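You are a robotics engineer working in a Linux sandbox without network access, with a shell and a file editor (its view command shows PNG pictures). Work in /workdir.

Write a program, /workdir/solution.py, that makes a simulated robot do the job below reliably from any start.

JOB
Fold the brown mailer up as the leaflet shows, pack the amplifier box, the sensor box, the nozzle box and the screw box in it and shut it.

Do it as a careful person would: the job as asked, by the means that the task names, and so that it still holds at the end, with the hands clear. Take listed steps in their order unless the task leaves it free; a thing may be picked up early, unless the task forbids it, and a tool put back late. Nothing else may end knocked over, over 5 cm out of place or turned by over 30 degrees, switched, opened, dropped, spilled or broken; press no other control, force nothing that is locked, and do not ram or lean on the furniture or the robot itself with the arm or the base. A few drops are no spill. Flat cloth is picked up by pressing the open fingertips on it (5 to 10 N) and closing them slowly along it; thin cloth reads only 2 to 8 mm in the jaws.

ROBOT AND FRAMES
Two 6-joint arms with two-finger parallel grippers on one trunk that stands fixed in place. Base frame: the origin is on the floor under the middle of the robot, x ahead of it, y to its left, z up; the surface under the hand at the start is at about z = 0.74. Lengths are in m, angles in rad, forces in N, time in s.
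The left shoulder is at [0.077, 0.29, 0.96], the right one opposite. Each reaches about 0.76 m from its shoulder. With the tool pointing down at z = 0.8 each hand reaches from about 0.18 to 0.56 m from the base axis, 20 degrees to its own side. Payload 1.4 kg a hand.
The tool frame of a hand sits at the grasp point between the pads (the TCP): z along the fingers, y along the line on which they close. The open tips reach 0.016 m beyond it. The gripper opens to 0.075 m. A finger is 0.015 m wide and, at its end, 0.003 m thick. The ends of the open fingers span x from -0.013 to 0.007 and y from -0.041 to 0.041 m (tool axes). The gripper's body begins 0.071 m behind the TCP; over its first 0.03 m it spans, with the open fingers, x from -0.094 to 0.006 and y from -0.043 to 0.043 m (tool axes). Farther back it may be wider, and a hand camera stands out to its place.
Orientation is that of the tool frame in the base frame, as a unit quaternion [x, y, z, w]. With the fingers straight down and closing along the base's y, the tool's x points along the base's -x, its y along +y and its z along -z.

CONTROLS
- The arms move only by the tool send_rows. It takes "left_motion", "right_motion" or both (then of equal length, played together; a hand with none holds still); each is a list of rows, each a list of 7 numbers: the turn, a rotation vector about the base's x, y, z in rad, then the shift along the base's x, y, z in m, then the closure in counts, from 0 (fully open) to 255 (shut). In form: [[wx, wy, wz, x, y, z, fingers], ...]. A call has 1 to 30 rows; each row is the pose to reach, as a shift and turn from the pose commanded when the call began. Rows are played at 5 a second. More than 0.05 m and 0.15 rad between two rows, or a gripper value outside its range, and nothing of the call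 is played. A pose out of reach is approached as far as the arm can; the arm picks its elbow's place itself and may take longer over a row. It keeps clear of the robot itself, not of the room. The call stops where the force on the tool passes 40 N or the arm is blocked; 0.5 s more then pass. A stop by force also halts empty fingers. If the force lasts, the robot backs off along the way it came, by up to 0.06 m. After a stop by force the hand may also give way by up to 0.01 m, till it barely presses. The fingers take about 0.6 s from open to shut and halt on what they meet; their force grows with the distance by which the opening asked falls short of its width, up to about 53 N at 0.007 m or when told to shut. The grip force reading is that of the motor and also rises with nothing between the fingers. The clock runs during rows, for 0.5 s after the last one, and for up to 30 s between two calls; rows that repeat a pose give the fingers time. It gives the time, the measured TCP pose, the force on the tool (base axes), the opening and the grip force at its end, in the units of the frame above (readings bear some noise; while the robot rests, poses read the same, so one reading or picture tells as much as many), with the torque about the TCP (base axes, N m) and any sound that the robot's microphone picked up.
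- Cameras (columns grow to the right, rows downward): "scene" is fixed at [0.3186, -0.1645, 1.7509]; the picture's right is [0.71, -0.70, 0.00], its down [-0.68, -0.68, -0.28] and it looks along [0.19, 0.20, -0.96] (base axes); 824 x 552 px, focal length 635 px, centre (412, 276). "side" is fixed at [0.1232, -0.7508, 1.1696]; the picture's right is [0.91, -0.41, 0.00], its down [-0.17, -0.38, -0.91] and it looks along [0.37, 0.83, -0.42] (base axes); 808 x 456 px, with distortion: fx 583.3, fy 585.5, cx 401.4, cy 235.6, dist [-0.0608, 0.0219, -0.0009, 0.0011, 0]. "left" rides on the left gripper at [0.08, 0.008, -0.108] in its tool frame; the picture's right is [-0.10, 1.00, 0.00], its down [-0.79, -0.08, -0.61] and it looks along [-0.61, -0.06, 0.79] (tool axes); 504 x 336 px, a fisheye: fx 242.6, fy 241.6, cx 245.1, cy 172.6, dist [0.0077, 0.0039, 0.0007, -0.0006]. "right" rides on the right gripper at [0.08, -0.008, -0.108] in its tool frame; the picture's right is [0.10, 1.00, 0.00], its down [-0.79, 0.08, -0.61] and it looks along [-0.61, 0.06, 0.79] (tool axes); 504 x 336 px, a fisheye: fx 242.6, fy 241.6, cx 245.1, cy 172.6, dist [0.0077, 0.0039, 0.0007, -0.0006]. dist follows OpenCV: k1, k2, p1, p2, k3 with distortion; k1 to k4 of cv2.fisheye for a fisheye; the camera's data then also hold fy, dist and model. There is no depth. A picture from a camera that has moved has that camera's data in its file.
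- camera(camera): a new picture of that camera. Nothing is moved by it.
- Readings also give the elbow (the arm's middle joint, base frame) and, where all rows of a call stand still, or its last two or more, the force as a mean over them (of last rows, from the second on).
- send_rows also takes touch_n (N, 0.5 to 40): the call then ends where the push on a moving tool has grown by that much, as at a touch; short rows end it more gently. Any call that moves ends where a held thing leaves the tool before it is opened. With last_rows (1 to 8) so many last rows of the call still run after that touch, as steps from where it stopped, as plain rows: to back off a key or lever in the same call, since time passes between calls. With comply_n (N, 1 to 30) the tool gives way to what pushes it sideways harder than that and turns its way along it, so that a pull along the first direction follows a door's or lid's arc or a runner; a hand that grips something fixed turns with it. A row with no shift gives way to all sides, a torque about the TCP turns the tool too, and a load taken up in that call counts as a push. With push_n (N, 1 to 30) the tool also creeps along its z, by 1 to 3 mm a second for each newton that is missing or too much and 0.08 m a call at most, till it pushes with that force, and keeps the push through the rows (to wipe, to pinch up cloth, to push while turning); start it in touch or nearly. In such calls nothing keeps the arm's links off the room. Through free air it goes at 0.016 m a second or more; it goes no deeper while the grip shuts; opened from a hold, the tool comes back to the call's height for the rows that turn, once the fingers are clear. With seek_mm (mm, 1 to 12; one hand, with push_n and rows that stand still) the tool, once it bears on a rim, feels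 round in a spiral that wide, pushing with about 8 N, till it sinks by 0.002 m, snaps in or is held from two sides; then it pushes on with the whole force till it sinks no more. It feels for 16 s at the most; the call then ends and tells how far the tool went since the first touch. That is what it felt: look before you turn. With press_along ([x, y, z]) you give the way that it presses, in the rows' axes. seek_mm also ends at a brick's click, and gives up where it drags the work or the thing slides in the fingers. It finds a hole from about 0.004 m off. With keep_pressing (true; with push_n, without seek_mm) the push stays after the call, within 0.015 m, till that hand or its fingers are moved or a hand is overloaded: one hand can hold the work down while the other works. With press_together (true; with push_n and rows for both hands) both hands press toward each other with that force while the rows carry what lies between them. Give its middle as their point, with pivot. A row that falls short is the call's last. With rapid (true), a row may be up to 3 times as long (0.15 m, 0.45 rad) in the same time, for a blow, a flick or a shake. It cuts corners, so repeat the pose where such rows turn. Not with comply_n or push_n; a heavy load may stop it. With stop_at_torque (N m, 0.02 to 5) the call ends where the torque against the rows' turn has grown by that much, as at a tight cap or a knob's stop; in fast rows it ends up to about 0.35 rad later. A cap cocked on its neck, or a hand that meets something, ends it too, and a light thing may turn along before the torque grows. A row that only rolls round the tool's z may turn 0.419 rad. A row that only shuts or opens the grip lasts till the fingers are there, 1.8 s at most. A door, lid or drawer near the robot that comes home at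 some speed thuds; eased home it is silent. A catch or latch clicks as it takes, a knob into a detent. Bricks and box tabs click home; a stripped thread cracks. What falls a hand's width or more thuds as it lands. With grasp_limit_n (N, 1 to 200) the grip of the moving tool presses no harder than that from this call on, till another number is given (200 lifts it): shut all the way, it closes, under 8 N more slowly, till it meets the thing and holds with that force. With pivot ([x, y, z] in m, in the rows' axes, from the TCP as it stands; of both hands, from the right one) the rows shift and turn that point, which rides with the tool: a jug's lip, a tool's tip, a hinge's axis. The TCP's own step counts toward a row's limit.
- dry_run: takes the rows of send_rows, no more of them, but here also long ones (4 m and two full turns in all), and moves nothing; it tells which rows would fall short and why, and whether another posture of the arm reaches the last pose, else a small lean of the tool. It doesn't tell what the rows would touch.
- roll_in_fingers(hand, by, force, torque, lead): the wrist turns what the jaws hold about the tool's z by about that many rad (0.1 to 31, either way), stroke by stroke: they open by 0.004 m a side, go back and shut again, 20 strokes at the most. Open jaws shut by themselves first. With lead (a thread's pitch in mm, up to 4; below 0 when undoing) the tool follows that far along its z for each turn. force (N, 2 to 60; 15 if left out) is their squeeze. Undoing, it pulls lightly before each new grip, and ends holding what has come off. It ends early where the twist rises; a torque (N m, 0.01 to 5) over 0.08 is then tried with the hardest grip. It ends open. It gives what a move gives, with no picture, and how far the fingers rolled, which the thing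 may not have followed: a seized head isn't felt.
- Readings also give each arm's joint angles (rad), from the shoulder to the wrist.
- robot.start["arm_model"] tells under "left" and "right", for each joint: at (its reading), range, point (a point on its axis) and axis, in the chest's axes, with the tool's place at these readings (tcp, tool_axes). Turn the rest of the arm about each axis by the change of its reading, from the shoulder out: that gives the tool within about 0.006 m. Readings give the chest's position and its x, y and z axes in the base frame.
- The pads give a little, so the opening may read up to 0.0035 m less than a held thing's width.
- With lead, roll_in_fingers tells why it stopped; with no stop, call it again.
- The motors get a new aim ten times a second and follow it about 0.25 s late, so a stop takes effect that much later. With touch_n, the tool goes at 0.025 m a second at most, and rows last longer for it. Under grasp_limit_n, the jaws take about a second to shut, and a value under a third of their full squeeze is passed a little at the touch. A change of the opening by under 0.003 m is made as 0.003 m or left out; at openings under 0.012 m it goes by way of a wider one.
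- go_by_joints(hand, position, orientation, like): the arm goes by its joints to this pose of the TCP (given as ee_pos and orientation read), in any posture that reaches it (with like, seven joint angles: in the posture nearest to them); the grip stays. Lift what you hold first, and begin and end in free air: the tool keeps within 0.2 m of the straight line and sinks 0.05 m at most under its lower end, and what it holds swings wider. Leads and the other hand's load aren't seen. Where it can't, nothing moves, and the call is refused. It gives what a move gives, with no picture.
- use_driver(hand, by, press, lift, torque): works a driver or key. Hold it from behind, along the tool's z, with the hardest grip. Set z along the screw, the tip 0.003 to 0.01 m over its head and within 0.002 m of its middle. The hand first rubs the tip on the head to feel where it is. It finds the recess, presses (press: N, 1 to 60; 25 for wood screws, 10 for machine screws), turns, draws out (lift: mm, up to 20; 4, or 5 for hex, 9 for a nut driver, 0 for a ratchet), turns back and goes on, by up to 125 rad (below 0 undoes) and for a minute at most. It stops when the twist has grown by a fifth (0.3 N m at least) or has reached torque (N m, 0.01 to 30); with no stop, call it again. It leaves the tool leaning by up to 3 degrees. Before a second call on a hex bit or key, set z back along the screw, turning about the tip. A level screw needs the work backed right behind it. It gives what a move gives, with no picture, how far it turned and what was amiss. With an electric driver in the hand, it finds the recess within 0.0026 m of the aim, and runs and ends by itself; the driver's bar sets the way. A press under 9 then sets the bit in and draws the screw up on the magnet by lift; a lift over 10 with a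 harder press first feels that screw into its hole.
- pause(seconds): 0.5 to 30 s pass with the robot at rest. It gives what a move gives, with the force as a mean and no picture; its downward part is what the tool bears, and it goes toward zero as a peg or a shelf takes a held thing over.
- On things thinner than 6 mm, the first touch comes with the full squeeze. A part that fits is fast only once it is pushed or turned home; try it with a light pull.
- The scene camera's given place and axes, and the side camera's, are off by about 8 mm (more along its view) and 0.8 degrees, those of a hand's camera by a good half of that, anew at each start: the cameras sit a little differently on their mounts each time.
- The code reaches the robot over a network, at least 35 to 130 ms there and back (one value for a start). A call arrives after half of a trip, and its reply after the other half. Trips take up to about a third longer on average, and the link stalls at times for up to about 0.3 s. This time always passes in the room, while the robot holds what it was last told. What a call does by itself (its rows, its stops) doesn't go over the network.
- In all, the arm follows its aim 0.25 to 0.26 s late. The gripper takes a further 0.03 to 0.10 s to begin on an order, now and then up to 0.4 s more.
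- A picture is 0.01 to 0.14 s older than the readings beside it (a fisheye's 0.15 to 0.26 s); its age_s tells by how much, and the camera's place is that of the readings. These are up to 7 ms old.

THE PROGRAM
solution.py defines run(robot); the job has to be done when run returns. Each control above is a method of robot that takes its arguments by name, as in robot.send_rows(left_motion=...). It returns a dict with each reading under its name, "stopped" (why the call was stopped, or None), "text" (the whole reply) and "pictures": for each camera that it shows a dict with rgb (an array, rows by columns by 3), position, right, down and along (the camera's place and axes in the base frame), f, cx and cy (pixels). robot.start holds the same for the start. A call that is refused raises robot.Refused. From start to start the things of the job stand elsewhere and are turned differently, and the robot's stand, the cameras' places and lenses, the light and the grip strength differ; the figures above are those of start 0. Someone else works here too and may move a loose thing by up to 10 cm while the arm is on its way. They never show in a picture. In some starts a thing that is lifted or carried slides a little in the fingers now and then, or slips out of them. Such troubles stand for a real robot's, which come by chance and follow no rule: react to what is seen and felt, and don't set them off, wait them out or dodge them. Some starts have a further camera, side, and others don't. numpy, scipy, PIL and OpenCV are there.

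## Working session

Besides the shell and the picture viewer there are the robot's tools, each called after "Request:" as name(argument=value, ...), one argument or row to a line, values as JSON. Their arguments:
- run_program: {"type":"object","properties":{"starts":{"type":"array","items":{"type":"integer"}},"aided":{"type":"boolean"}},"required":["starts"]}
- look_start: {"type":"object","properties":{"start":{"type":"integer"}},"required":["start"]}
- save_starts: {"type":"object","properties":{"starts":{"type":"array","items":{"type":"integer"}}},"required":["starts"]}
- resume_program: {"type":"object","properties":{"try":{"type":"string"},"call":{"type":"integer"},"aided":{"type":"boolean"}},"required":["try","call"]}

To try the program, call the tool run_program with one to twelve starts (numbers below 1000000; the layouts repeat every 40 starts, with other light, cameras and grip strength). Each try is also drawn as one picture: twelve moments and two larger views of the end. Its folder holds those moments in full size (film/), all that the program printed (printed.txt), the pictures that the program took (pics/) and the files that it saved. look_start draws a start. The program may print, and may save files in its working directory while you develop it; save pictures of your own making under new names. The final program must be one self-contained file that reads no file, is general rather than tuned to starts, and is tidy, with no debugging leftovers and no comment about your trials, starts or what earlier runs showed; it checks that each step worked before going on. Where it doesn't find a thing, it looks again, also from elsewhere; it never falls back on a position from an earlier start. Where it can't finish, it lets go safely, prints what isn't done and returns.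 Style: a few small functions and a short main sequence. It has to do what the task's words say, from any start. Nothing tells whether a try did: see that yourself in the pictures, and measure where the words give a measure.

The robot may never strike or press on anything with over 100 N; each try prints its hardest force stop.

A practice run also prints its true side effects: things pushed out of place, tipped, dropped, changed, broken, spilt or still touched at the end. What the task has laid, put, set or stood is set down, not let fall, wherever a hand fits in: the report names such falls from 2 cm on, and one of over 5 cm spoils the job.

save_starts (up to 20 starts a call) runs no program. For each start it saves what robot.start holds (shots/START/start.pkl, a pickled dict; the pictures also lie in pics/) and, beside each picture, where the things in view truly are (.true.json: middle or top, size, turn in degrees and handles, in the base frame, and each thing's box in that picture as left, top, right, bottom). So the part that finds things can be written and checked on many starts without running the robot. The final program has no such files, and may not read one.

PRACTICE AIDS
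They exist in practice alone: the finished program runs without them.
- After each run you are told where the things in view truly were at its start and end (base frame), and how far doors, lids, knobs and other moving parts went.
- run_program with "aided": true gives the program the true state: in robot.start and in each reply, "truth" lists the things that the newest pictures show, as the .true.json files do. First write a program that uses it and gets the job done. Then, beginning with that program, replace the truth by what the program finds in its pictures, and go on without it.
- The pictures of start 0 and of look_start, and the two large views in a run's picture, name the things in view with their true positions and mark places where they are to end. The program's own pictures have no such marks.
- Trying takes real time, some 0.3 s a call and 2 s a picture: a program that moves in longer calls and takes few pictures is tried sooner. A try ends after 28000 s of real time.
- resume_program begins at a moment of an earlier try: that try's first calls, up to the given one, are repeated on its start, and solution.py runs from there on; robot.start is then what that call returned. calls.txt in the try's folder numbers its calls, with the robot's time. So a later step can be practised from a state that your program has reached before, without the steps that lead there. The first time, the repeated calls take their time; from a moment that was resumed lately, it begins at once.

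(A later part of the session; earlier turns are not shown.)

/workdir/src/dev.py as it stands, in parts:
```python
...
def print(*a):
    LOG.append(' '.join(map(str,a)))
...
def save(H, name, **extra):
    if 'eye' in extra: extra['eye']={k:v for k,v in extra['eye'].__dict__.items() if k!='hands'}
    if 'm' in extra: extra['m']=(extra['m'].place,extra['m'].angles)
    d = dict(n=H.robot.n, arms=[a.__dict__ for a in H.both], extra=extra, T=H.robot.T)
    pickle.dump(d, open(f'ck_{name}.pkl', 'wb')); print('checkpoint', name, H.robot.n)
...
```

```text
truly, at the start (base frame, m): brown mailer middle [0.445, -0.083, 0.741], turned -81.0 degrees; amplifier box middle [0.566, 0.187, 0.749], turned -25.0 degrees; brown mailer inside top [0.449, -0.083, 0.743], turned -81.0 degrees; sensor box middle [0.358, 0.18, 0.749], turned 18.0 degrees; nozzle box middle [0.602, -0.252, 0.749], turned -125.0 degrees; screw box middle [0.509, -0.401, 0.749], turned -96.0 degrees; brown mailer front wall middle [0.363, -0.097, 0.741], turned to 0.0 degrees (shut 90.0, open 0.0); brown mailer right front ear middle [0.383, -0.209, 0.741], turned to -0.0 degrees (shut 90.0, open 0.0); spare lead coupler middle [0.288, 0.698, 0.807], turned 0.0 degrees; brown mailer right outer wall middle [0.465, -0.204, 0.741], turned to -0.0 degrees (shut 90.0, open 0.0); spare lead coupler middle [0.228, 0.716, 0.807], turned 0.0 degrees; brown mailer left front ear middle [0.346, 0.015, 0.741], turned to -0.0 degrees (shut 90.0, open 0.0); brown mailer right wall top middle [0.47, -0.236, 0.741], turned to 0.0 degrees (shut 90.0, open 0.0); brown mailer right inner wall middle [0.476, -0.267, 0.741], turned to 0.0 degrees (shut 90.0, open 0.0); brown mailer left outer wall middle [0.425, 0.037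, 0.741], turned to -0.0 degrees (shut 90.0, open 0.0); brown mailer back wall middle [0.527, -0.07, 0.741], turned to -0.0 degrees (shut 90.0, open 0.0)
truly, at the end (base frame, m): brown mailer middle [0.407, -0.01, 0.741], turned -86.0 degrees; amplifier box middle [0.407, 0.044, 0.752], turned 1.0 degrees; brown mailer inside top [0.411, -0.009, 0.743], turned -86.0 degrees; sensor box middle [0.433, -0.003, 0.752], turned 90.0 degrees; nozzle box middle [0.413, -0.06, 0.752], turned -174.0 degrees; screw box middle [0.39, -0.015, 0.752], turned -87.0 degrees; spare lead plug middle [0.063, 0.698, 0.816], turned 0.0 degrees; spare lead plug middle [0.103, 0.716, 0.816], turned 0.0 degrees; spare lead coupler middle [0.228, 0.716, 0.807], turned 0.0 degrees; spare lead coupler middle [0.288, 0.698, 0.807], turned 0.0 degrees
truly, parts that move: brown mailer front wall turns from 90 (shut) to 0 (open) degrees: 0 at the start, 0 to 162.1 on the way, 89.4 at the end; brown mailer right front ear turns from 90 (shut) to 0 (open) degrees: -0 at the start, -76.5 to 151.8 on the way, 89.5 at the end; brown mailer right outer wall turns from 90 (shut) to 0 (open) degrees: -0 at the start, -0 to 90.3 on the way, 89.4 at the end; brown mailer left front ear turns from 90 (shut) to 0 (open) degrees: -0 at the start, -76.5 to 156.3 on the way, 89.5 at the end; brown mailer right wall top turns from 90 (shut) to 0 (open) degrees: 0 at the start, 0 to 98.3 on the way, 86.8 at the end; brown mailer right inner wall turns from 90 (shut) to 0 (open) degrees: 0 at the start, -0.1 to 110.2 on the way, 92.4 at the end; brown mailer left outer wall turns from 90 (shut) to 0 (open) degrees: -0 at the start, -0 to 90 on the way, 89.5 at the end; brown mailer back wall turns from 90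 (shut) to 0 (open) degrees: -0 at the start, -0 to 162.8 on the way, 91.1 at the end
The mailer is folded, packed and shut.

start 137: the program ran to its end; ended at 1353 s after 457 calls; force stops 0; side effects: none; picture: runs/119_start137/film.png
truly, at the start (base frame, m): brown mailer middle [0.514, 0.018, 0.741], turned 55.0 degrees; amplifier box middle [0.454, 0.33, 0.749], turned -20.0 degrees; brown mailer inside top [0.511, 0.02, 0.743], turned 55.0 degrees; sensor box middle [0.619, 0.292, 0.749], turned -164.0 degrees; nozzle box middle [0.473, -0.236, 0.749], turned -150.0 degrees; screw box middle [0.565, -0.213, 0.749], turned -61.0 degrees; brown mailer tuck flap middle [0.315, 0.156, 0.741], turned to -0.0 degrees (shut 90.0, open 0.0); brown mailer lid middle [0.379, 0.112, 0.741], turned to -0.0 degrees (shut 90.0, open 0.0); brown mailer left lid wing middle [0.32, 0.028, 0.741], turned to 0.0 degrees (shut 90.0, open 0.0); brown mailer back wall middle [0.446, 0.066, 0.741], turned to -0.0 degrees (shut 90.0, open 0.0); brown mailer right lid wing middle [0.438, 0.197, 0.741], turned to 0.0 degrees (shut 90.0, open 0.0); brown mailer left back ear middle [0.382, -0.028, 0.741], turned to 0.0 degrees (shut 90.0, open 0.0); brown mailer left inner wall middle [0.408, -0.135, 0.741], turned to 0.0 degrees (shut 90.0, open 0.0); brown mailer left wall top middle [0.426, -0.109, 0.741], turned to 0.0 degrees (shut 90.0, open 0.0); brown mailer left outer wall middle [0.444, -0.082, 0.741], turned to -0.0 degrees (shut 90.0, open 0.0); brown mailer right back ear middle [0.512, 0.158, 0.741], turned to 0.0 degrees (shut 90.0, open 0.0)
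truly, at the end (base frame, m): brown mailer middle [0.409, -0.009, 0.741], turned -87.0 degrees; amplifier box middle [0.413, 0.047, 0.752], turned 1.0 degrees; brown mailer inside top [0.413, -0.009, 0.743], turned -87.0 degrees; sensor box middle [0.436, -0.008, 0.752], turned -89.0 degrees; nozzle box middle [0.416, -0.059, 0.752], turned -178.0 degrees; screw box middle [0.4, -0.013, 0.752], turned -88.0 degrees
truly, parts that move: brown mailer tuck flap turns from 90 (shut) to 0 (open) degrees: -0 at the start, -15.3 to 145.6 on the way, 88.3 at the end; brown mailer lid turns from 90 (shut) to 0 (open) degrees: -0 at the start, -49.8 to 91.5 on the way, 91.3 at the end; brown mailer left lid wing turns from 90 (shut) to 0 (open) degrees: 0 at the start, 0 to 172 on the way, 93.6 at the end; brown mailer back wall turns from 90 (shut) to 0 (open) degrees: -0 at the start, -0.1 to 162.5 on the way, 91.1 at the end; brown mailer right lid wing turns from 90 (shut) to 0 (open) degrees: 0 at the start, 0 to 172 on the way, 93.4 at the end; brown mailer left back ear turns from 90 (shut) to 0 (open) degrees: 0 at the start, -78.7 to 147 on the way, 89.5 at the end; brown mailer left inner wall turns from 90 (shut) to 0 (open) degrees: 0 at the start, 0 to 110.2 on the way, 89.8 at the end; brown mailer left wall top turns from 90 (shut) to 0 (open) degrees: 0 at the start, -0.1 to 98.2 on the way, 89.5 at the end
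The mailer is folded, packed and shut.

start 138: the program ran to its end; ended at 1383 s after 481 calls; force stops 0; side effects: none; picture: runs/119_start138/film.png
truly, at the start (base frame, m): brown mailer middle [0.41, 0.004, 0.741], turned -73.0 degrees; amplifier box middle [0.381, 0.282, 0.749], turned -98.0 degrees; brown mailer inside top [0.414, 0.005, 0.743], turned -73.0 degrees; sensor box middle [0.622, 0.234, 0.749], turned 104.0 degrees; nozzle box middle [0.352, -0.32, 0.749], turned -38.0 degrees; screw box middle [0.491, -0.319, 0.749], turned 90.0 degrees; brown mailer left inner wall middle [0.356, 0.182, 0.741], turned to 0.0 degrees (shut 90.0, open 0.0); brown mailer left wall top middle [0.365, 0.152, 0.741], turned to 0.0 degrees (shut 90.0, open 0.0); brown mailer left outer wall middle [0.375, 0.121, 0.741], turned to -0.0 degrees (shut 90.0, open 0.0); brown mailer left front ear middle [0.299, 0.088, 0.741], turned to -0.0 degrees (shut 90.0, open 0.0); brown mailer left back ear middle [0.455, 0.136, 0.741], turned to 0.0 degrees (shut 90.0, open 0.0); brown mailer right front ear middle [0.365, -0.129, 0.741], turned to -0.0 degrees (shut 90.0, open 0.0); brown mailer left lid wing middle [0.538, 0.15, 0.741], turned to 0.0 degrees (shut 90.0, open 0.0); brown mailer front wall middle [0.331, -0.021, 0.741], turned to 0.0 degrees (shut 90.0, open 0.0); brown mailer right outer wall middle [0.446, -0.114, 0.741], turned to -0.0 degrees (shut 90.0, open 0.0); brown mailer back wall middle [0.49, 0.028, 0.741], turned to -0.0 degrees (shut 90.0, open 0.0)
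truly, at the end (base frame, m): brown mailer middle [0.415, -0.005, 0.741], turned -82.0 degrees; amplifier box middle [0.411, 0.051, 0.752], turned -177.0 degrees; brown mailer inside top [0.418, -0.005, 0.743], turned -82.0 degrees; sensor box middle [0.441, 0.004, 0.752], turned 94.0 degrees; nozzle box middle [0.425, -0.058, 0.752], turned 10.0 degrees; screw box middle [0.396, -0.011, 0.752], turned 96.0 degrees; spare lead coupler middle [0.238, 0.748, 0.807], turned 0.0 degrees; spare lead coupler middle [0.178, 0.766, 0.807], turned 0.0 degrees; spare lead plug middle [0.053, 0.766, 0.816], turned 0.0 degrees
truly, parts that move: brown mailer left inner wall turns from 90 (shut) to 0 (open) degrees: 0 at the start, -0.1 to 110.2 on the way, 90 at the end; brown mailer left wall top turns from 90 (shut) to 0 (open) degrees: 0 at the start, -0.1 to 98.2 on the way, 89.3 at the end; brown mailer left outer wall turns from 90 (shut) to 0 (open) degrees: -0 at the start, -0 to 90 on the way, 89.5 at the end; brown mailer left front ear turns from 90 (shut) to 0 (open) degrees: -0 at the start, -76.6 to 151.5 on the way, 89.5 at the end; brown mailer left back ear turns from 90 (shut) to 0 (open) degrees: 0 at the start, -78.7 to 146.6 on the way, 89.5 at the end; brown mailer right front ear turns from 90 (shut) to 0 (open) degrees: -0 at the start, -76.6 to 152.9 on the way, 89.5 at the end; brown mailer left lid wing turns from 90 (shut) to 0 (open) degrees: 0 at the start, 0 to 172 on the way, 93.1 at the end; brown mailer front wall turns from 90 (shut) to 0 (open) degrees: 0 at the start, 0 to 162.1 on the way, 89.2 at the end
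A step did not go through: the box has been moved.
A step did not go through: the tabs have not clicked in.
The mailer is folded, packed and shut.

start 144: the program ran to its end; ended at 1243 s after 444 calls; force stops 0; side effects: none; picture: runs/119_start144/film.png
truly, at the start (base frame, m): brown mailer middle [0.411, 0.002, 0.741], turned -65.0 degrees; amplifier box middle [0.461, 0.256, 0.749], turned -95.0 degrees; brown mailer inside top [0.414, 0.003, 0.743], turned -65.0 degrees; sensor box middle [0.38, 0.296, 0.749], turned 23.0 degrees; nozzle box middle [0.582, -0.249, 0.749], turned -168.0 degrees; screw box middle [0.609, -0.122, 0.749], turned 87.0 degrees; brown mailer left inner wall middle [0.333, 0.171, 0.741], turned to 0.0 degrees (shut 90.0, open 0.0); brown mailer left wall top middle [0.346, 0.143, 0.741], turned to 0.0 degrees (shut 90.0, open 0.0); brown mailer left outer wall middle [0.36, 0.113, 0.741], turned to -0.0 degrees (shut 90.0, open 0.0); brown mailer left back ear middle [0.438, 0.139, 0.741], turned to 0.0 degrees (shut 90.0, open 0.0); brown mailer left front ear middle [0.289, 0.071, 0.741], turned to -0.0 degrees (shut 90.0, open 0.0); brown mailer left lid wing middle [0.518, 0.164, 0.741], turned to 0.0 degrees (shut 90.0, open 0.0); blue t-shirt middle [0.478, -0.602, 0.73], its own corners (two of the hem, then the upper outer ends) [[0.555, -0.418, 0.722], [0.627, -0.493, 0.722], [0.454, -0.602, 0.733], [0.508, -0.618, 0.729]], the middle of its top edge [0.684, -0.715, 0.732], 29% lying open; brown mailer back wall middle [0.486, 0.036, 0.741], turned to -0.0 degrees (shut 90.0, open 0.0); brown mailer front wall middle [0.336, -0.033, 0.741], turned to 0.0 degrees (shut 90.0, open 0.0);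 brown mailer lid middle [0.56, 0.07, 0.741], turned to -0.0 degrees (shut 90.0, open 0.0)
truly, at the end (base frame, m): brown mailer middle [0.4, -0.007, 0.741], turned -87.0 degrees; amplifier box middle [0.4, 0.046, 0.752], turned -177.0 degrees; brown mailer inside top [0.404, -0.006, 0.743], turned -87.0 degrees; sensor box middle [0.427, -0.01, 0.752], turned 92.0 degrees; nozzle box middle [0.404, -0.059, 0.752], turned -175.0 degrees; screw box middle [0.382, -0.012, 0.752], turned 92.0 degrees; blue t-shirt middle [0.478, -0.602, 0.73], its own corners (two of the hem, then the upper outer ends) [[0.555, -0.418, 0.722], [0.627, -0.493, 0.722], [0.454, -0.602, 0.733], [0.508, -0.618, 0.729]], the middle of its top edge [0.684, -0.715, 0.732], 29% lying open
truly, parts that move: brown mailer left inner wall turns from 90 (shut) to 0 (open) degrees: 0 at the start, 0 to 109.8 on the way, 89.7 at the end; brown mailer left wall top turns from 90 (shut) to 0 (open) degrees: 0 at the start, 0 to 97.9 on the way, 89.6 at the end; brown mailer left outer wall turns from 90 (shut) to 0 (open) degrees: -0 at the start, -0 to 90 on the way, 89.5 at the end; brown mailer left back ear turns from 90 (shut) to 0 (open) degrees: 0 at the start, -78.8 to 149.9 on the way, 89.5 at the end; brown mailer left front ear turns from 90 (shut) to 0 (open) degrees: -0 at the start, -77.6 to 152.7 on the way, 89.5 at the end; brown mailer left lid wing turns from 90 (shut) to 0 (open) degrees: 0 at the start, 0 to 172 on the way, 93.6 at the end; brown mailer back wall turns from 90 (shut) to 0 (open) degrees: -0 at the start, -0 to 162.6 on the way, 91.1 at the end; brown mailer front wall turns from 90 (shut) to 0 (open) degrees: 0 at the start, 0 to 162.4 on the way, 89.3 at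 the end
A step did not go through: the fingers have missed the box.
The mailer is folded, packed and shut.

start 145: the program ran to its end; ended at 1266 s after 426 calls; force stops 0; side effects: none; picture: runs/119_start145/film.png
truly, at the start (base frame, m): brown mailer middle [0.351, 0.005, 0.741], turned -92.0 degrees; amplifier box middle [0.288, 0.364, 0.749], turned -65.0 degrees; brown mailer inside top [0.355, 0.005, 0.743], turned -92.0 degrees; sensor box middle [0.425, 0.324, 0.749], turned 30.0 degrees; nozzle box middle [0.363, -0.27, 0.749], turned -90.0 degrees; screw box middle [0.557, -0.179, 0.749], turned -126.0 degrees; brown mailer left inner wall middle [0.358, 0.192, 0.741], turned to 0.0 degrees (shut 90.0, open 0.0); brown mailer left wall top middle [0.357, 0.16, 0.741], turned to 0.0 degrees (shut 90.0, open 0.0); brown mailer right outer wall middle [0.347, -0.117, 0.741], turned to -0.0 degrees (shut 90.0, open 0.0); brown mailer right wall top middle [0.346, -0.15, 0.741], turned to 0.0 degrees (shut 90.0, open 0.0); brown mailer right front ear middle [0.266, -0.106, 0.741], turned to -0.0 degrees (shut 90.0, open 0.0); brown mailer left outer wall middle [0.356, 0.127, 0.741], turned to -0.0 degrees (shut 90.0, open 0.0); brown mailer right inner wall middle [0.345, -0.182, 0.741], turned to 0.0 degrees (shut 90.0, open 0.0); brown mailer left front ear middle [0.274, 0.121, 0.741], turned to -0.0 degrees (shut 90.0, open 0.0); brown mailer left back ear middle [0.437, 0.116, 0.741], turned to 0.0 degrees (shut 90.0, open 0.0); brown mailer right back ear middle [0.429, -0.111, 0.741], turned to 0.0 degrees (shut 90.0, open 0.0)
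truly, at the end (base frame, m): brown mailer middle [0.392, -0.002, 0.741], turned -87.0 degrees; amplifier box middle [0.387, 0.05, 0.752], turned 2.0 degrees; brown mailer inside top [0.396, -0.002, 0.743], turned -87.0 degrees; sensor box middle [0.419, 0.002, 0.752], turned 86.0 degrees; nozzle box middle [0.395, -0.053, 0.752], turned -177.0 degrees; screw box middle [0.374, -0.005, 0.752], turned -88.0 degrees; blue t-shirt middle [0.428, -0.602, 0.73], its own corners (two of the hem, then the upper outer ends) [[0.505, -0.418, 0.722], [0.577, -0.493, 0.722], [0.404, -0.602, 0.733], [0.458, -0.618, 0.729]], the middle of its top edge [0.634, -0.715, 0.732], 29% lying open; spare lead coupler middle [0.128, 0.866, 0.807], turned 0.0 degrees
truly, parts that move: brown mailer left inner wall turns from 90 (shut) to 0 (open) degrees: 0 at the start, 0 to 110.6 on the way, 89.2 at the end; brown mailer left wall top turns from 90 (shut) to 0 (open) degrees: 0 at the start, -0.1 to 97.8 on the way, 90 at the end; brown mailer right outer wall turns from 90 (shut) to 0 (open) degrees: -0 at the start, -0 to 90.3 on the way, 89.5 at the end; brown mailer right wall top turns from 90 (shut) to 0 (open) degrees: 0 at the start, 0 to 85.6 on the way, 84.5 at the end; brown mailer right front ear turns from 90 (shut) to 0 (open) degrees: -0 at the start, -77.6 to 154.4 on the way, 89.5 at the end; brown mailer left outer wall turns from 90 (shut) to 0 (open) degrees: -0 at the start, -0 to 90 on the way, 89.5 at the end; brown mailer right inner wall turns from 90 (shut) to 0 (open) degrees: 0 at the start, 0 to 111.1 on the way, 94.6 at the end; brown mailer left front ear turns from 90 (shut) to 0 (open) degrees: -0 at the start, -77.6 to 152.2 on the way, 89.5 at the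 end
The mailer is folded, packed and shut.

start 146: the program ran to its end; ended at 1203 s after 430 calls; force stops 0; side effects: none; picture: runs/119_start146/film.png
truly, at the start (base frame, m): brown mailer middle [0.36, 0.041, 0.741], turned -101.0 degrees; amplifier box middle [0.423, 0.328, 0.749], turned -171.0 degrees; brown mailer inside top [0.364, 0.04, 0.743], turned -101.0 degrees; sensor box middle [0.61, 0.27, 0.749], turned -55.0 degrees; nozzle box middle [0.441, -0.198, 0.749], turned 24.0 degrees; screw box middle [0.625, -0.338, 0.749], turned -66.0 degrees; brown mailer left outer wall middle [0.383, 0.161, 0.741], turned to -0.0 degrees (shut 90.0, open 0.0); brown mailer left wall top middle [0.389, 0.193, 0.741], turned to 0.0 degrees (shut 90.0, open 0.0); brown mailer left front ear middle [0.301, 0.168, 0.741], turned to -0.0 degrees (shut 90.0, open 0.0); brown mailer left inner wall middle [0.396, 0.224, 0.741], turned to 0.0 degrees (shut 90.0, open 0.0); brown mailer left back ear middle [0.462, 0.137, 0.741], turned to 0.0 degrees (shut 90.0, open 0.0); brown mailer front wall middle [0.278, 0.057, 0.741], turned to 0.0 degrees (shut 90.0, open 0.0); brown mailer back wall middle [0.441, 0.025, 0.741], turned to -0.0 degrees (shut 90.0, open 0.0); brown mailer right inner wall middle [0.324, -0.142, 0.741], turned to 0.0 degrees (shut 90.0, open 0.0); brown mailer right wall top middle [0.33, -0.111, 0.741], turned to 0.0 degrees (shut 90.0, open 0.0); brown mailer right outer wall middle [0.336, -0.079, 0.741], turned to -0.0 degrees (shut 90.0, open 0.0)
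truly, at the end (base frame, m): brown mailer middle [0.401, -0.011, 0.741], turned -87.0 degrees; amplifier box middle [0.406, 0.045, 0.752], turned -176.0 degrees; brown mailer inside top [0.405, -0.011, 0.743], turned -87.0 degrees; sensor box middle [0.429, -0.005, 0.752], turned -91.0 degrees; nozzle box middle [0.406, -0.064, 0.752], turned 5.0 degrees; screw box middle [0.384, -0.015, 0.752], turned -87.0 degrees; spare lead coupler middle [0.238, 0.848, 0.807], turned 0.0 degrees; spare lead plug middle [0.013, 0.848, 0.816], turned 0.0 degrees; blue t-shirt middle [0.478, -0.602, 0.73], its own corners (two of the hem, then the upper outer ends) [[0.555, -0.418, 0.722], [0.627, -0.493, 0.722], [0.454, -0.602, 0.733], [0.508, -0.618, 0.729]], the middle of its top edge [0.684, -0.715, 0.732], 29% lying open
truly, parts that move: brown mailer left outer wall turns from 90 (shut) to 0 (open) degrees: -0 at the start, -0 to 90 on the way, 89.5 at the end; brown mailer left wall top turns from 90 (shut) to 0 (open) degrees: 0 at the start, 0 to 98 on the way, 87 at the end; brown mailer left front ear turns from 90 (shut) to 0 (open) degrees: -0 at the start, -77.8 to 155.1 on the way, 89.5 at the end; brown mailer left inner wall turns from 90 (shut) to 0 (open) degrees: 0 at the start, -0.1 to 110.1 on the way, 92.3 at the end; brown mailer left back ear turns from 90 (shut) to 0 (open) degrees: 0 at the start, -78.8 to 147 on the way, 89.5 at the end; brown mailer front wall turns from 90 (shut) to 0 (open) degrees: 0 at the start, 0 to 162.5 on the way, 89.3 at the end; brown mailer back wall turns from 90 (shut) to 0 (open) degrees: -0 at the start, -0.1 to 162.7 on the way, 91.1 at the end; brown mailer right inner wall turns from 90 (shut) to 0 (open) degrees: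 0 at the start, 0 to 111.5 on the way, 90.3 at the end
The mailer is folded, packed and shut.

start 147: the program ran to its end; ended at 1228 s after 437 calls; force stops 0; side effects: none; picture: runs/119_start147/film.png
truly, at the start (base frame, m): brown mailer middle [0.477, 0.019, 0.741], turned -61.0 degrees; amplifier box middle [0.413, 0.308, 0.749], turned -62.0 degrees; brown mailer inside top [0.48, 0.02, 0.743], turned -61.0 degrees; sensor box middle [0.552, 0.323, 0.749], turned 78.0 degrees; nozzle box middle [0.415, -0.191, 0.749], turned -121.0 degrees; screw box middle [0.677, -0.156, 0.749], turned 119.0 degrees; brown mailer left front ear middle [0.35, 0.078, 0.741], turned to -0.0 degrees (shut 90.0, open 0.0); brown mailer left inner wall middle [0.386, 0.182, 0.741], turned to 0.0 degrees (shut 90.0, open 0.0); brown mailer left wall top middle [0.402, 0.154, 0.741], turned to 0.0 degrees (shut 90.0, open 0.0); brown mailer left outer wall middle [0.417, 0.126, 0.741], turned to -0.0 degrees (shut 90.0, open 0.0); blue t-shirt middle [0.528, -0.602, 0.73], its own corners (two of the hem, then the upper outer ends) [[0.605, -0.418, 0.722], [0.677, -0.493, 0.722], [0.504, -0.602, 0.733], [0.558, -0.618, 0.729]], the middle of its top edge [0.734, -0.715, 0.732], 29% lying open; brown mailer front wall middle [0.404, -0.021, 0.741], turned to 0.0 degrees (shut 90.0, open 0.0); brown mailer left back ear middle [0.493, 0.157, 0.741], turned to 0.0 degrees (shut 90.0, open 0.0); brown mailer back wall middle [0.549, 0.059, 0.741], turned to -0.0 degrees (shut 90.0, open 0.0); brown mailer left lid wing middle [0.571, 0.189, 0.741], turned to 0.0 degrees (shut 90.0, open 0.0); brown mailer right front ear middle [0.46, -0.12, 0.741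], turned to -0.0 degrees (shut 90.0, open 0.0)
truly, at the end (base frame, m): brown mailer middle [0.409, -0.001, 0.741], turned -85.0 degrees; amplifier box middle [0.41, 0.053, 0.752], turned 1.0 degrees; brown mailer inside top [0.413, -0.001, 0.743], turned -85.0 degrees; sensor box middle [0.438, 0.004, 0.752], turned 90.0 degrees; nozzle box middle [0.415, -0.055, 0.752], turned -173.0 degrees; screw box middle [0.392, -0.008, 0.752], turned 94.0 degrees
truly, parts that move: brown mailer left front ear turns from 90 (shut) to 0 (open) degrees: -0 at the start, -77.9 to 151.3 on the way, 89.5 at the end; brown mailer left inner wall turns from 90 (shut) to 0 (open) degrees: 0 at the start, 0 to 112.3 on the way, 91.3 at the end; brown mailer left wall top turns from 90 (shut) to 0 (open) degrees: 0 at the start, 0 to 98.2 on the way, 88 at the end; brown mailer left outer wall turns from 90 (shut) to 0 (open) degrees: -0 at the start, -0 to 90.1 on the way, 89.5 at the end; brown mailer front wall turns from 90 (shut) to 0 (open) degrees: 0 at the start, 0 to 162.5 on the way, 89.3 at the end; brown mailer left back ear turns from 90 (shut) to 0 (open) degrees: 0 at the start, -77.9 to 147 on the way, 89.5 at the end; brown mailer back wall turns from 90 (shut) to 0 (open) degrees: -0 at the start, -0 to 162.2 on the way, 91.1 at the end; brown mailer left lid wing turns from 90 (shut) to 0 (open) degrees: 0 at the start, 0 to 172 on the way, 93.6 at the end
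The mailer is folded, packed and shut.

start 148: the program ran to its end; ended at 1213 s after 435 calls; force stops 0; side effects: none; picture: runs/119_start148/film.png
truly, at the start (base frame, m): brown mailer middle [0.319, -0.032, 0.741], turned -62.0 degrees; amplifier box middle [0.336, 0.305, 0.749], turned 147.0 degrees; brown mailer inside top [0.322, -0.03, 0.743], turned -62.0 degrees; sensor box middle [0.576, 0.179, 0.749], turned 153.0 degrees; nozzle box middle [0.569, -0.157, 0.749], turned 106.0 degrees; screw box middle [0.519, -0.302, 0.749], turned -109.0 degrees; brown mailer left lid wing middle [0.416, 0.137, 0.741], turned to 0.0 degrees (shut 90.0, open 0.0); brown mailer left back ear middle [0.338, 0.107, 0.741], turned to 0.0 degrees (shut 90.0, open 0.0); brown mailer left wall top middle [0.246, 0.105, 0.741], turned to 0.0 degrees (shut 90.0, open 0.0); brown mailer left inner wall middle [0.231, 0.133, 0.741], turned to 0.0 degrees (shut 90.0, open 0.0); brown mailer left outer wall middle [0.261, 0.077, 0.741], turned to -0.0 degrees (shut 90.0, open 0.0); brown mailer lid middle [0.464, 0.046, 0.741], turned to -0.0 degrees (shut 90.0, open 0.0); brown mailer back wall middle [0.392, 0.007, 0.741], turned to -0.0 degrees (shut 90.0, open 0.0); brown mailer tuck flap middle [0.533, 0.082, 0.741], turned to -0.0 degrees (shut 90.0, open 0.0); brown mailer left front ear middle [0.193, 0.031, 0.741], turned to -0.0 degrees (shut 90.0, open 0.0); brown mailer right lid wing middle [0.513, -0.045, 0.741], turned to 0.0 degrees (shut 90.0, open 0.0)
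truly, at the end (base frame, m): brown mailer middle [0.399, -0.019, 0.741], turned -88.0 degrees; amplifier box middle [0.405, 0.036, 0.752], turned 174.0 degrees; brown mailer inside top [0.403, -0.019, 0.743], turned -88.0 degrees; sensor box middle [0.427, -0.013, 0.752], turned -97.0 degrees; nozzle box middle [0.403, -0.073, 0.752], turned -174.0 degrees; screw box middle [0.38, -0.025, 0.752], turned -90.0 degrees; blue t-shirt middle [0.428, -0.652, 0.73], its own corners (two of the hem, then the upper outer ends) [[0.505, -0.468, 0.722], [0.577, -0.543, 0.722], [0.404, -0.652, 0.733], [0.458, -0.668, 0.729]], the middle of its top edge [0.634, -0.765, 0.732], 29% lying open
truly, parts that move: brown mailer left lid wing turns from 90 (shut) to 0 (open) degrees: 0 at the start, 0 to 172 on the way, 92.1 at the end; brown mailer left back ear turns from 90 (shut) to 0 (open) degrees: 0 at the start, -78.4 to 149.3 on the way, 89.5 at the end; brown mailer left wall top turns from 90 (shut) to 0 (open) degrees: 0 at the start, -0.2 to 97.6 on the way, 89.6 at the end; brown mailer left inner wall turns from 90 (shut) to 0 (open) degrees: 0 at the start, -0.1 to 110.4 on the way, 89.7 at the end; brown mailer left outer wall turns from 90 (shut) to 0 (open) degrees: -0 at the start, -0.1 to 90 on the way, 89.5 at the end; brown mailer lid turns from 90 (shut) to 0 (open) degrees: -0 at the start, -49.5 to 91.5 on the way, 91.2 at the end; brown mailer back wall turns from 90 (shut) to 0 (open) degrees: -0 at the start, -0.1 to 162.4 on the way, 91.1 at the end; brown mailer tuck flap turns from 90 (shut) to 0 (open) degrees: -0 at the start, -15 to 140.3 on the way, 88.3 at the end
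The mailer is folded, packed and shut.

start 149: the program ran to its end; ended at 1217 s after 411 calls; force stops 1, the hardest at 40 N; side effects: none; picture: runs/119_start149/film.png
truly, at the start (base frame, m): brown mailer middle [0.421, -0.144, 0.741], turned 83.0 degrees; amplifier box middle [0.305, 0.16, 0.749], turned 101.0 degrees; brown mailer inside top [0.417, -0.143, 0.743], turned 83.0 degrees; sensor box middle [0.487, 0.143, 0.749], turned -124.0 degrees; nozzle box middle [0.488, -0.399, 0.749], turned -128.0 degrees; screw box middle [0.296, -0.31, 0.749], turned -103.0 degrees; brown mailer left outer wall middle [0.405, -0.265, 0.741], turned to -0.0 degrees (shut 90.0, open 0.0); brown mailer left wall top middle [0.4, -0.297, 0.741], turned to 0.0 degrees (shut 90.0, open 0.0); brown mailer left back ear middle [0.325, -0.246, 0.741], turned to 0.0 degrees (shut 90.0, open 0.0); brown mailer right lid wing middle [0.27, -0.02, 0.741], turned to 0.0 degrees (shut 90.0, open 0.0); brown mailer left inner wall middle [0.396, -0.329, 0.741], turned to 0.0 degrees (shut 90.0, open 0.0); brown mailer right back ear middle [0.354, -0.02, 0.741], turned to 0.0 degrees (shut 90.0, open 0.0); brown mailer left front ear middle [0.487, -0.267, 0.741], turned to -0.0 degrees (shut 90.0, open 0.0); brown mailer back wall middle [0.338, -0.133, 0.741], turned to -0.0 degrees (shut 90.0, open 0.0); brown mailer left lid wing middle [0.244, -0.225, 0.741], turned to 0.0 degrees (shut 90.0, open 0.0); brown mailer front wall middle [0.503, -0.154, 0.741], turned to 0.0 degrees (shut 90.0, open 0.0)
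truly, at the end (base frame, m): brown mailer middle [0.402, -0.008, 0.741], turned -88.0 degrees; amplifier box middle [0.404, 0.05, 0.752], turned -180.0 degrees; brown mailer inside top [0.406, -0.008, 0.743], turned -88.0 degrees; sensor box middle [0.43, -0.002, 0.752], turned -94.0 degrees; nozzle box middle [0.405, -0.063, 0.752], turned -172.0 degrees; screw box middle [0.385, -0.014, 0.752], turned 91.0 degrees; spare lead coupler middle [0.238, 0.698, 0.807], turned 0.0 degrees; spare lead coupler middle [0.178, 0.716, 0.807], turned 0.0 degrees; spare lead plug middle [0.053, 0.716, 0.816], turned 0.0 degrees
truly, parts that move: brown mailer left outer wall turns from 90 (shut) to 0 (open) degrees: -0 at the start, -0 to 90 on the way, 89.5 at the end; brown mailer left wall top turns from 90 (shut) to 0 (open) degrees: 0 at the start, 0 to 97.8 on the way, 89.9 at the end; brown mailer left back ear turns from 90 (shut) to 0 (open) degrees: 0 at the start, -78.8 to 147.4 on the way, 89.5 at the end; brown mailer right lid wing turns from 90 (shut) to 0 (open) degrees: 0 at the start, 0 to 172 on the way, 94.4 at the end; brown mailer left inner wall turns from 90 (shut) to 0 (open) degrees: 0 at the start, -0.1 to 110.6 on the way, 89.4 at the end; brown mailer right back ear turns from 90 (shut) to 0 (open) degrees: 0 at the start, -78.8 to 145.7 on the way, 89.5 at the end; brown mailer left front ear turns from 90 (shut) to 0 (open) degrees: -0 at the start, -77 to 155.3 on the way, 89.5 at the end; brown mailer back wall turns from 90 (shut) to 0 (open) degrees: -0 at the start, -0 to 162.6 on the way, 91.2 at the end
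A step did not go through: stopped in row 30 (left hand): the force on the tool passed its limit at 40 N (the readings are from after the stop); the commanded pose is now the measured one.
The mailer is folded, packed and shut.
```

```bash
cd /workdir && ls runs/119_start123 runs/119_start123/film && python3 -c "
from PIL import Image
print(Image.open('runs/119_start123/film.png').size)
import glob
for f in sorted(glob.glob('runs/119_start123/film/*'))[-3:]: print(f, Image.open(f).size if f.endswith('png') or f.endswith('jpg') else '')
"; ls runs/119_start123/pics | tail -12; cat mont.py
```

```text
runs/119_start123:
calls.txt
film
film.png
pics
printed.txt
solution.py

runs/119_start123/film:
00_0s.png
01_45s.png
02_150s.png
03_214s.png
04_328s.png
05_582s.png
06_698s.png
07_849s.png
08_902s.png
09_941s.png
10_1151s.png
11_1210s.png
(1280, 1000)
runs/119_start123/film/09_941s.png (640, 400)
runs/119_start123/film/10_1151s.png (640, 400)
runs/119_start123/film/11_1210s.png (640, 400)
405_scene.json
405_scene.png
416_scene.json
416_scene.png
448_scene.json
448_scene.png
451_left.json
451_left.png
458_scene.json
458_scene.png
461_left.json
461_left.png
import sys,glob
from PIL import Image, ImageDraw
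def mont(files,out,cols=3,w=560,crop=None):
    ims=[Image.open(f).convert('RGB') for f in files]
    if crop: ims=[m.crop(crop) for m in ims]
    h=max(int(m.height*w/m.width) for m in ims)
    W=Image.new('RGB',(cols*w,-(-len(ims)//cols)*h))
    for i,(m,f) in enumerate(zip(ims,files)):
        m=m.resize((w,int(m.height*w/m.width)),Image.LANCZOS); ImageDraw.Draw(m).text((4,4),f.split('/')[-1],fill=(255,255,0))
        W.paste(m,((i%cols)*w,(i//cols)*h))
    W.save(out)
if __name__=='__main__':
    cols=int(sys.argv[1]); w=int(sys.argv[2]); a=sys.argv[3:]; crop=None
    if ',' in a[0]: crop=tuple(map(int,a[0].split(','))); a=a[1:]
    mont(a,'/workdir/v/m.png',cols,w,crop)
```

View /workdir/runs/119_start138/film.png

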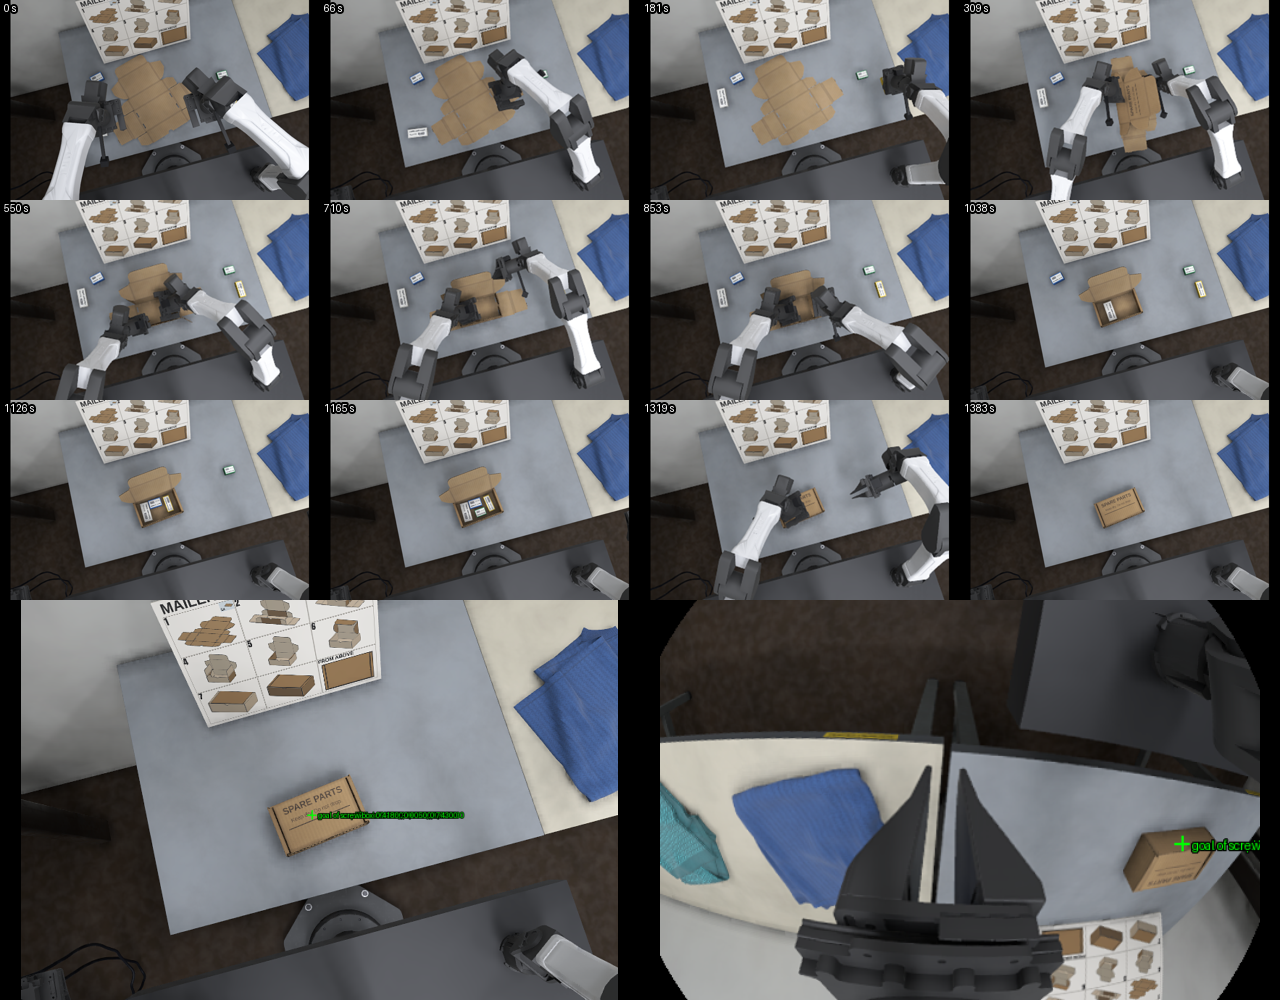

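```bash
cd /workdir && cat > ends.py <<'EOF'
import sys,glob
from PIL import Image, ImageDraw
ds=sorted(glob.glob(f'runs/{sys.argv[1]}_start*'),key=lambda d:int(d.split('start')[1]))
W=Image.new('RGB',(4*340,-(-len(ds)//4)*300))
for i,d in enumerate(ds):
    f=sorted(glob.glob(d+'/pics/*_left.png')+glob.glob(d+'/pics/*_right.png'))[-1]
    m=Image.open(f).convert('RGB').crop((165,40,335,190)).resize((340,300),Image.LANCZOS)
    ImageDraw.Draw(m).text((4,4),d.split('_')[1],fill=(255,255,0)); W.paste(m,((i%4)*340,(i//4)*300))
W.save('v/m.png')
EOF
python3 ends.py 119; for s in 123 129 149; do grep -n -i "stop" runs/119_start$s/calls.txt | cut -c1-200 | head -5; done; head -5 runs/119_start123/calls.txt | cut -c1-200
```

```text
1 1.6 s go_by_joints
2 2.8 s go_by_joints
3 2.9 s camera
4 5.5 s go_by_joints
5 6.5 s pause
```

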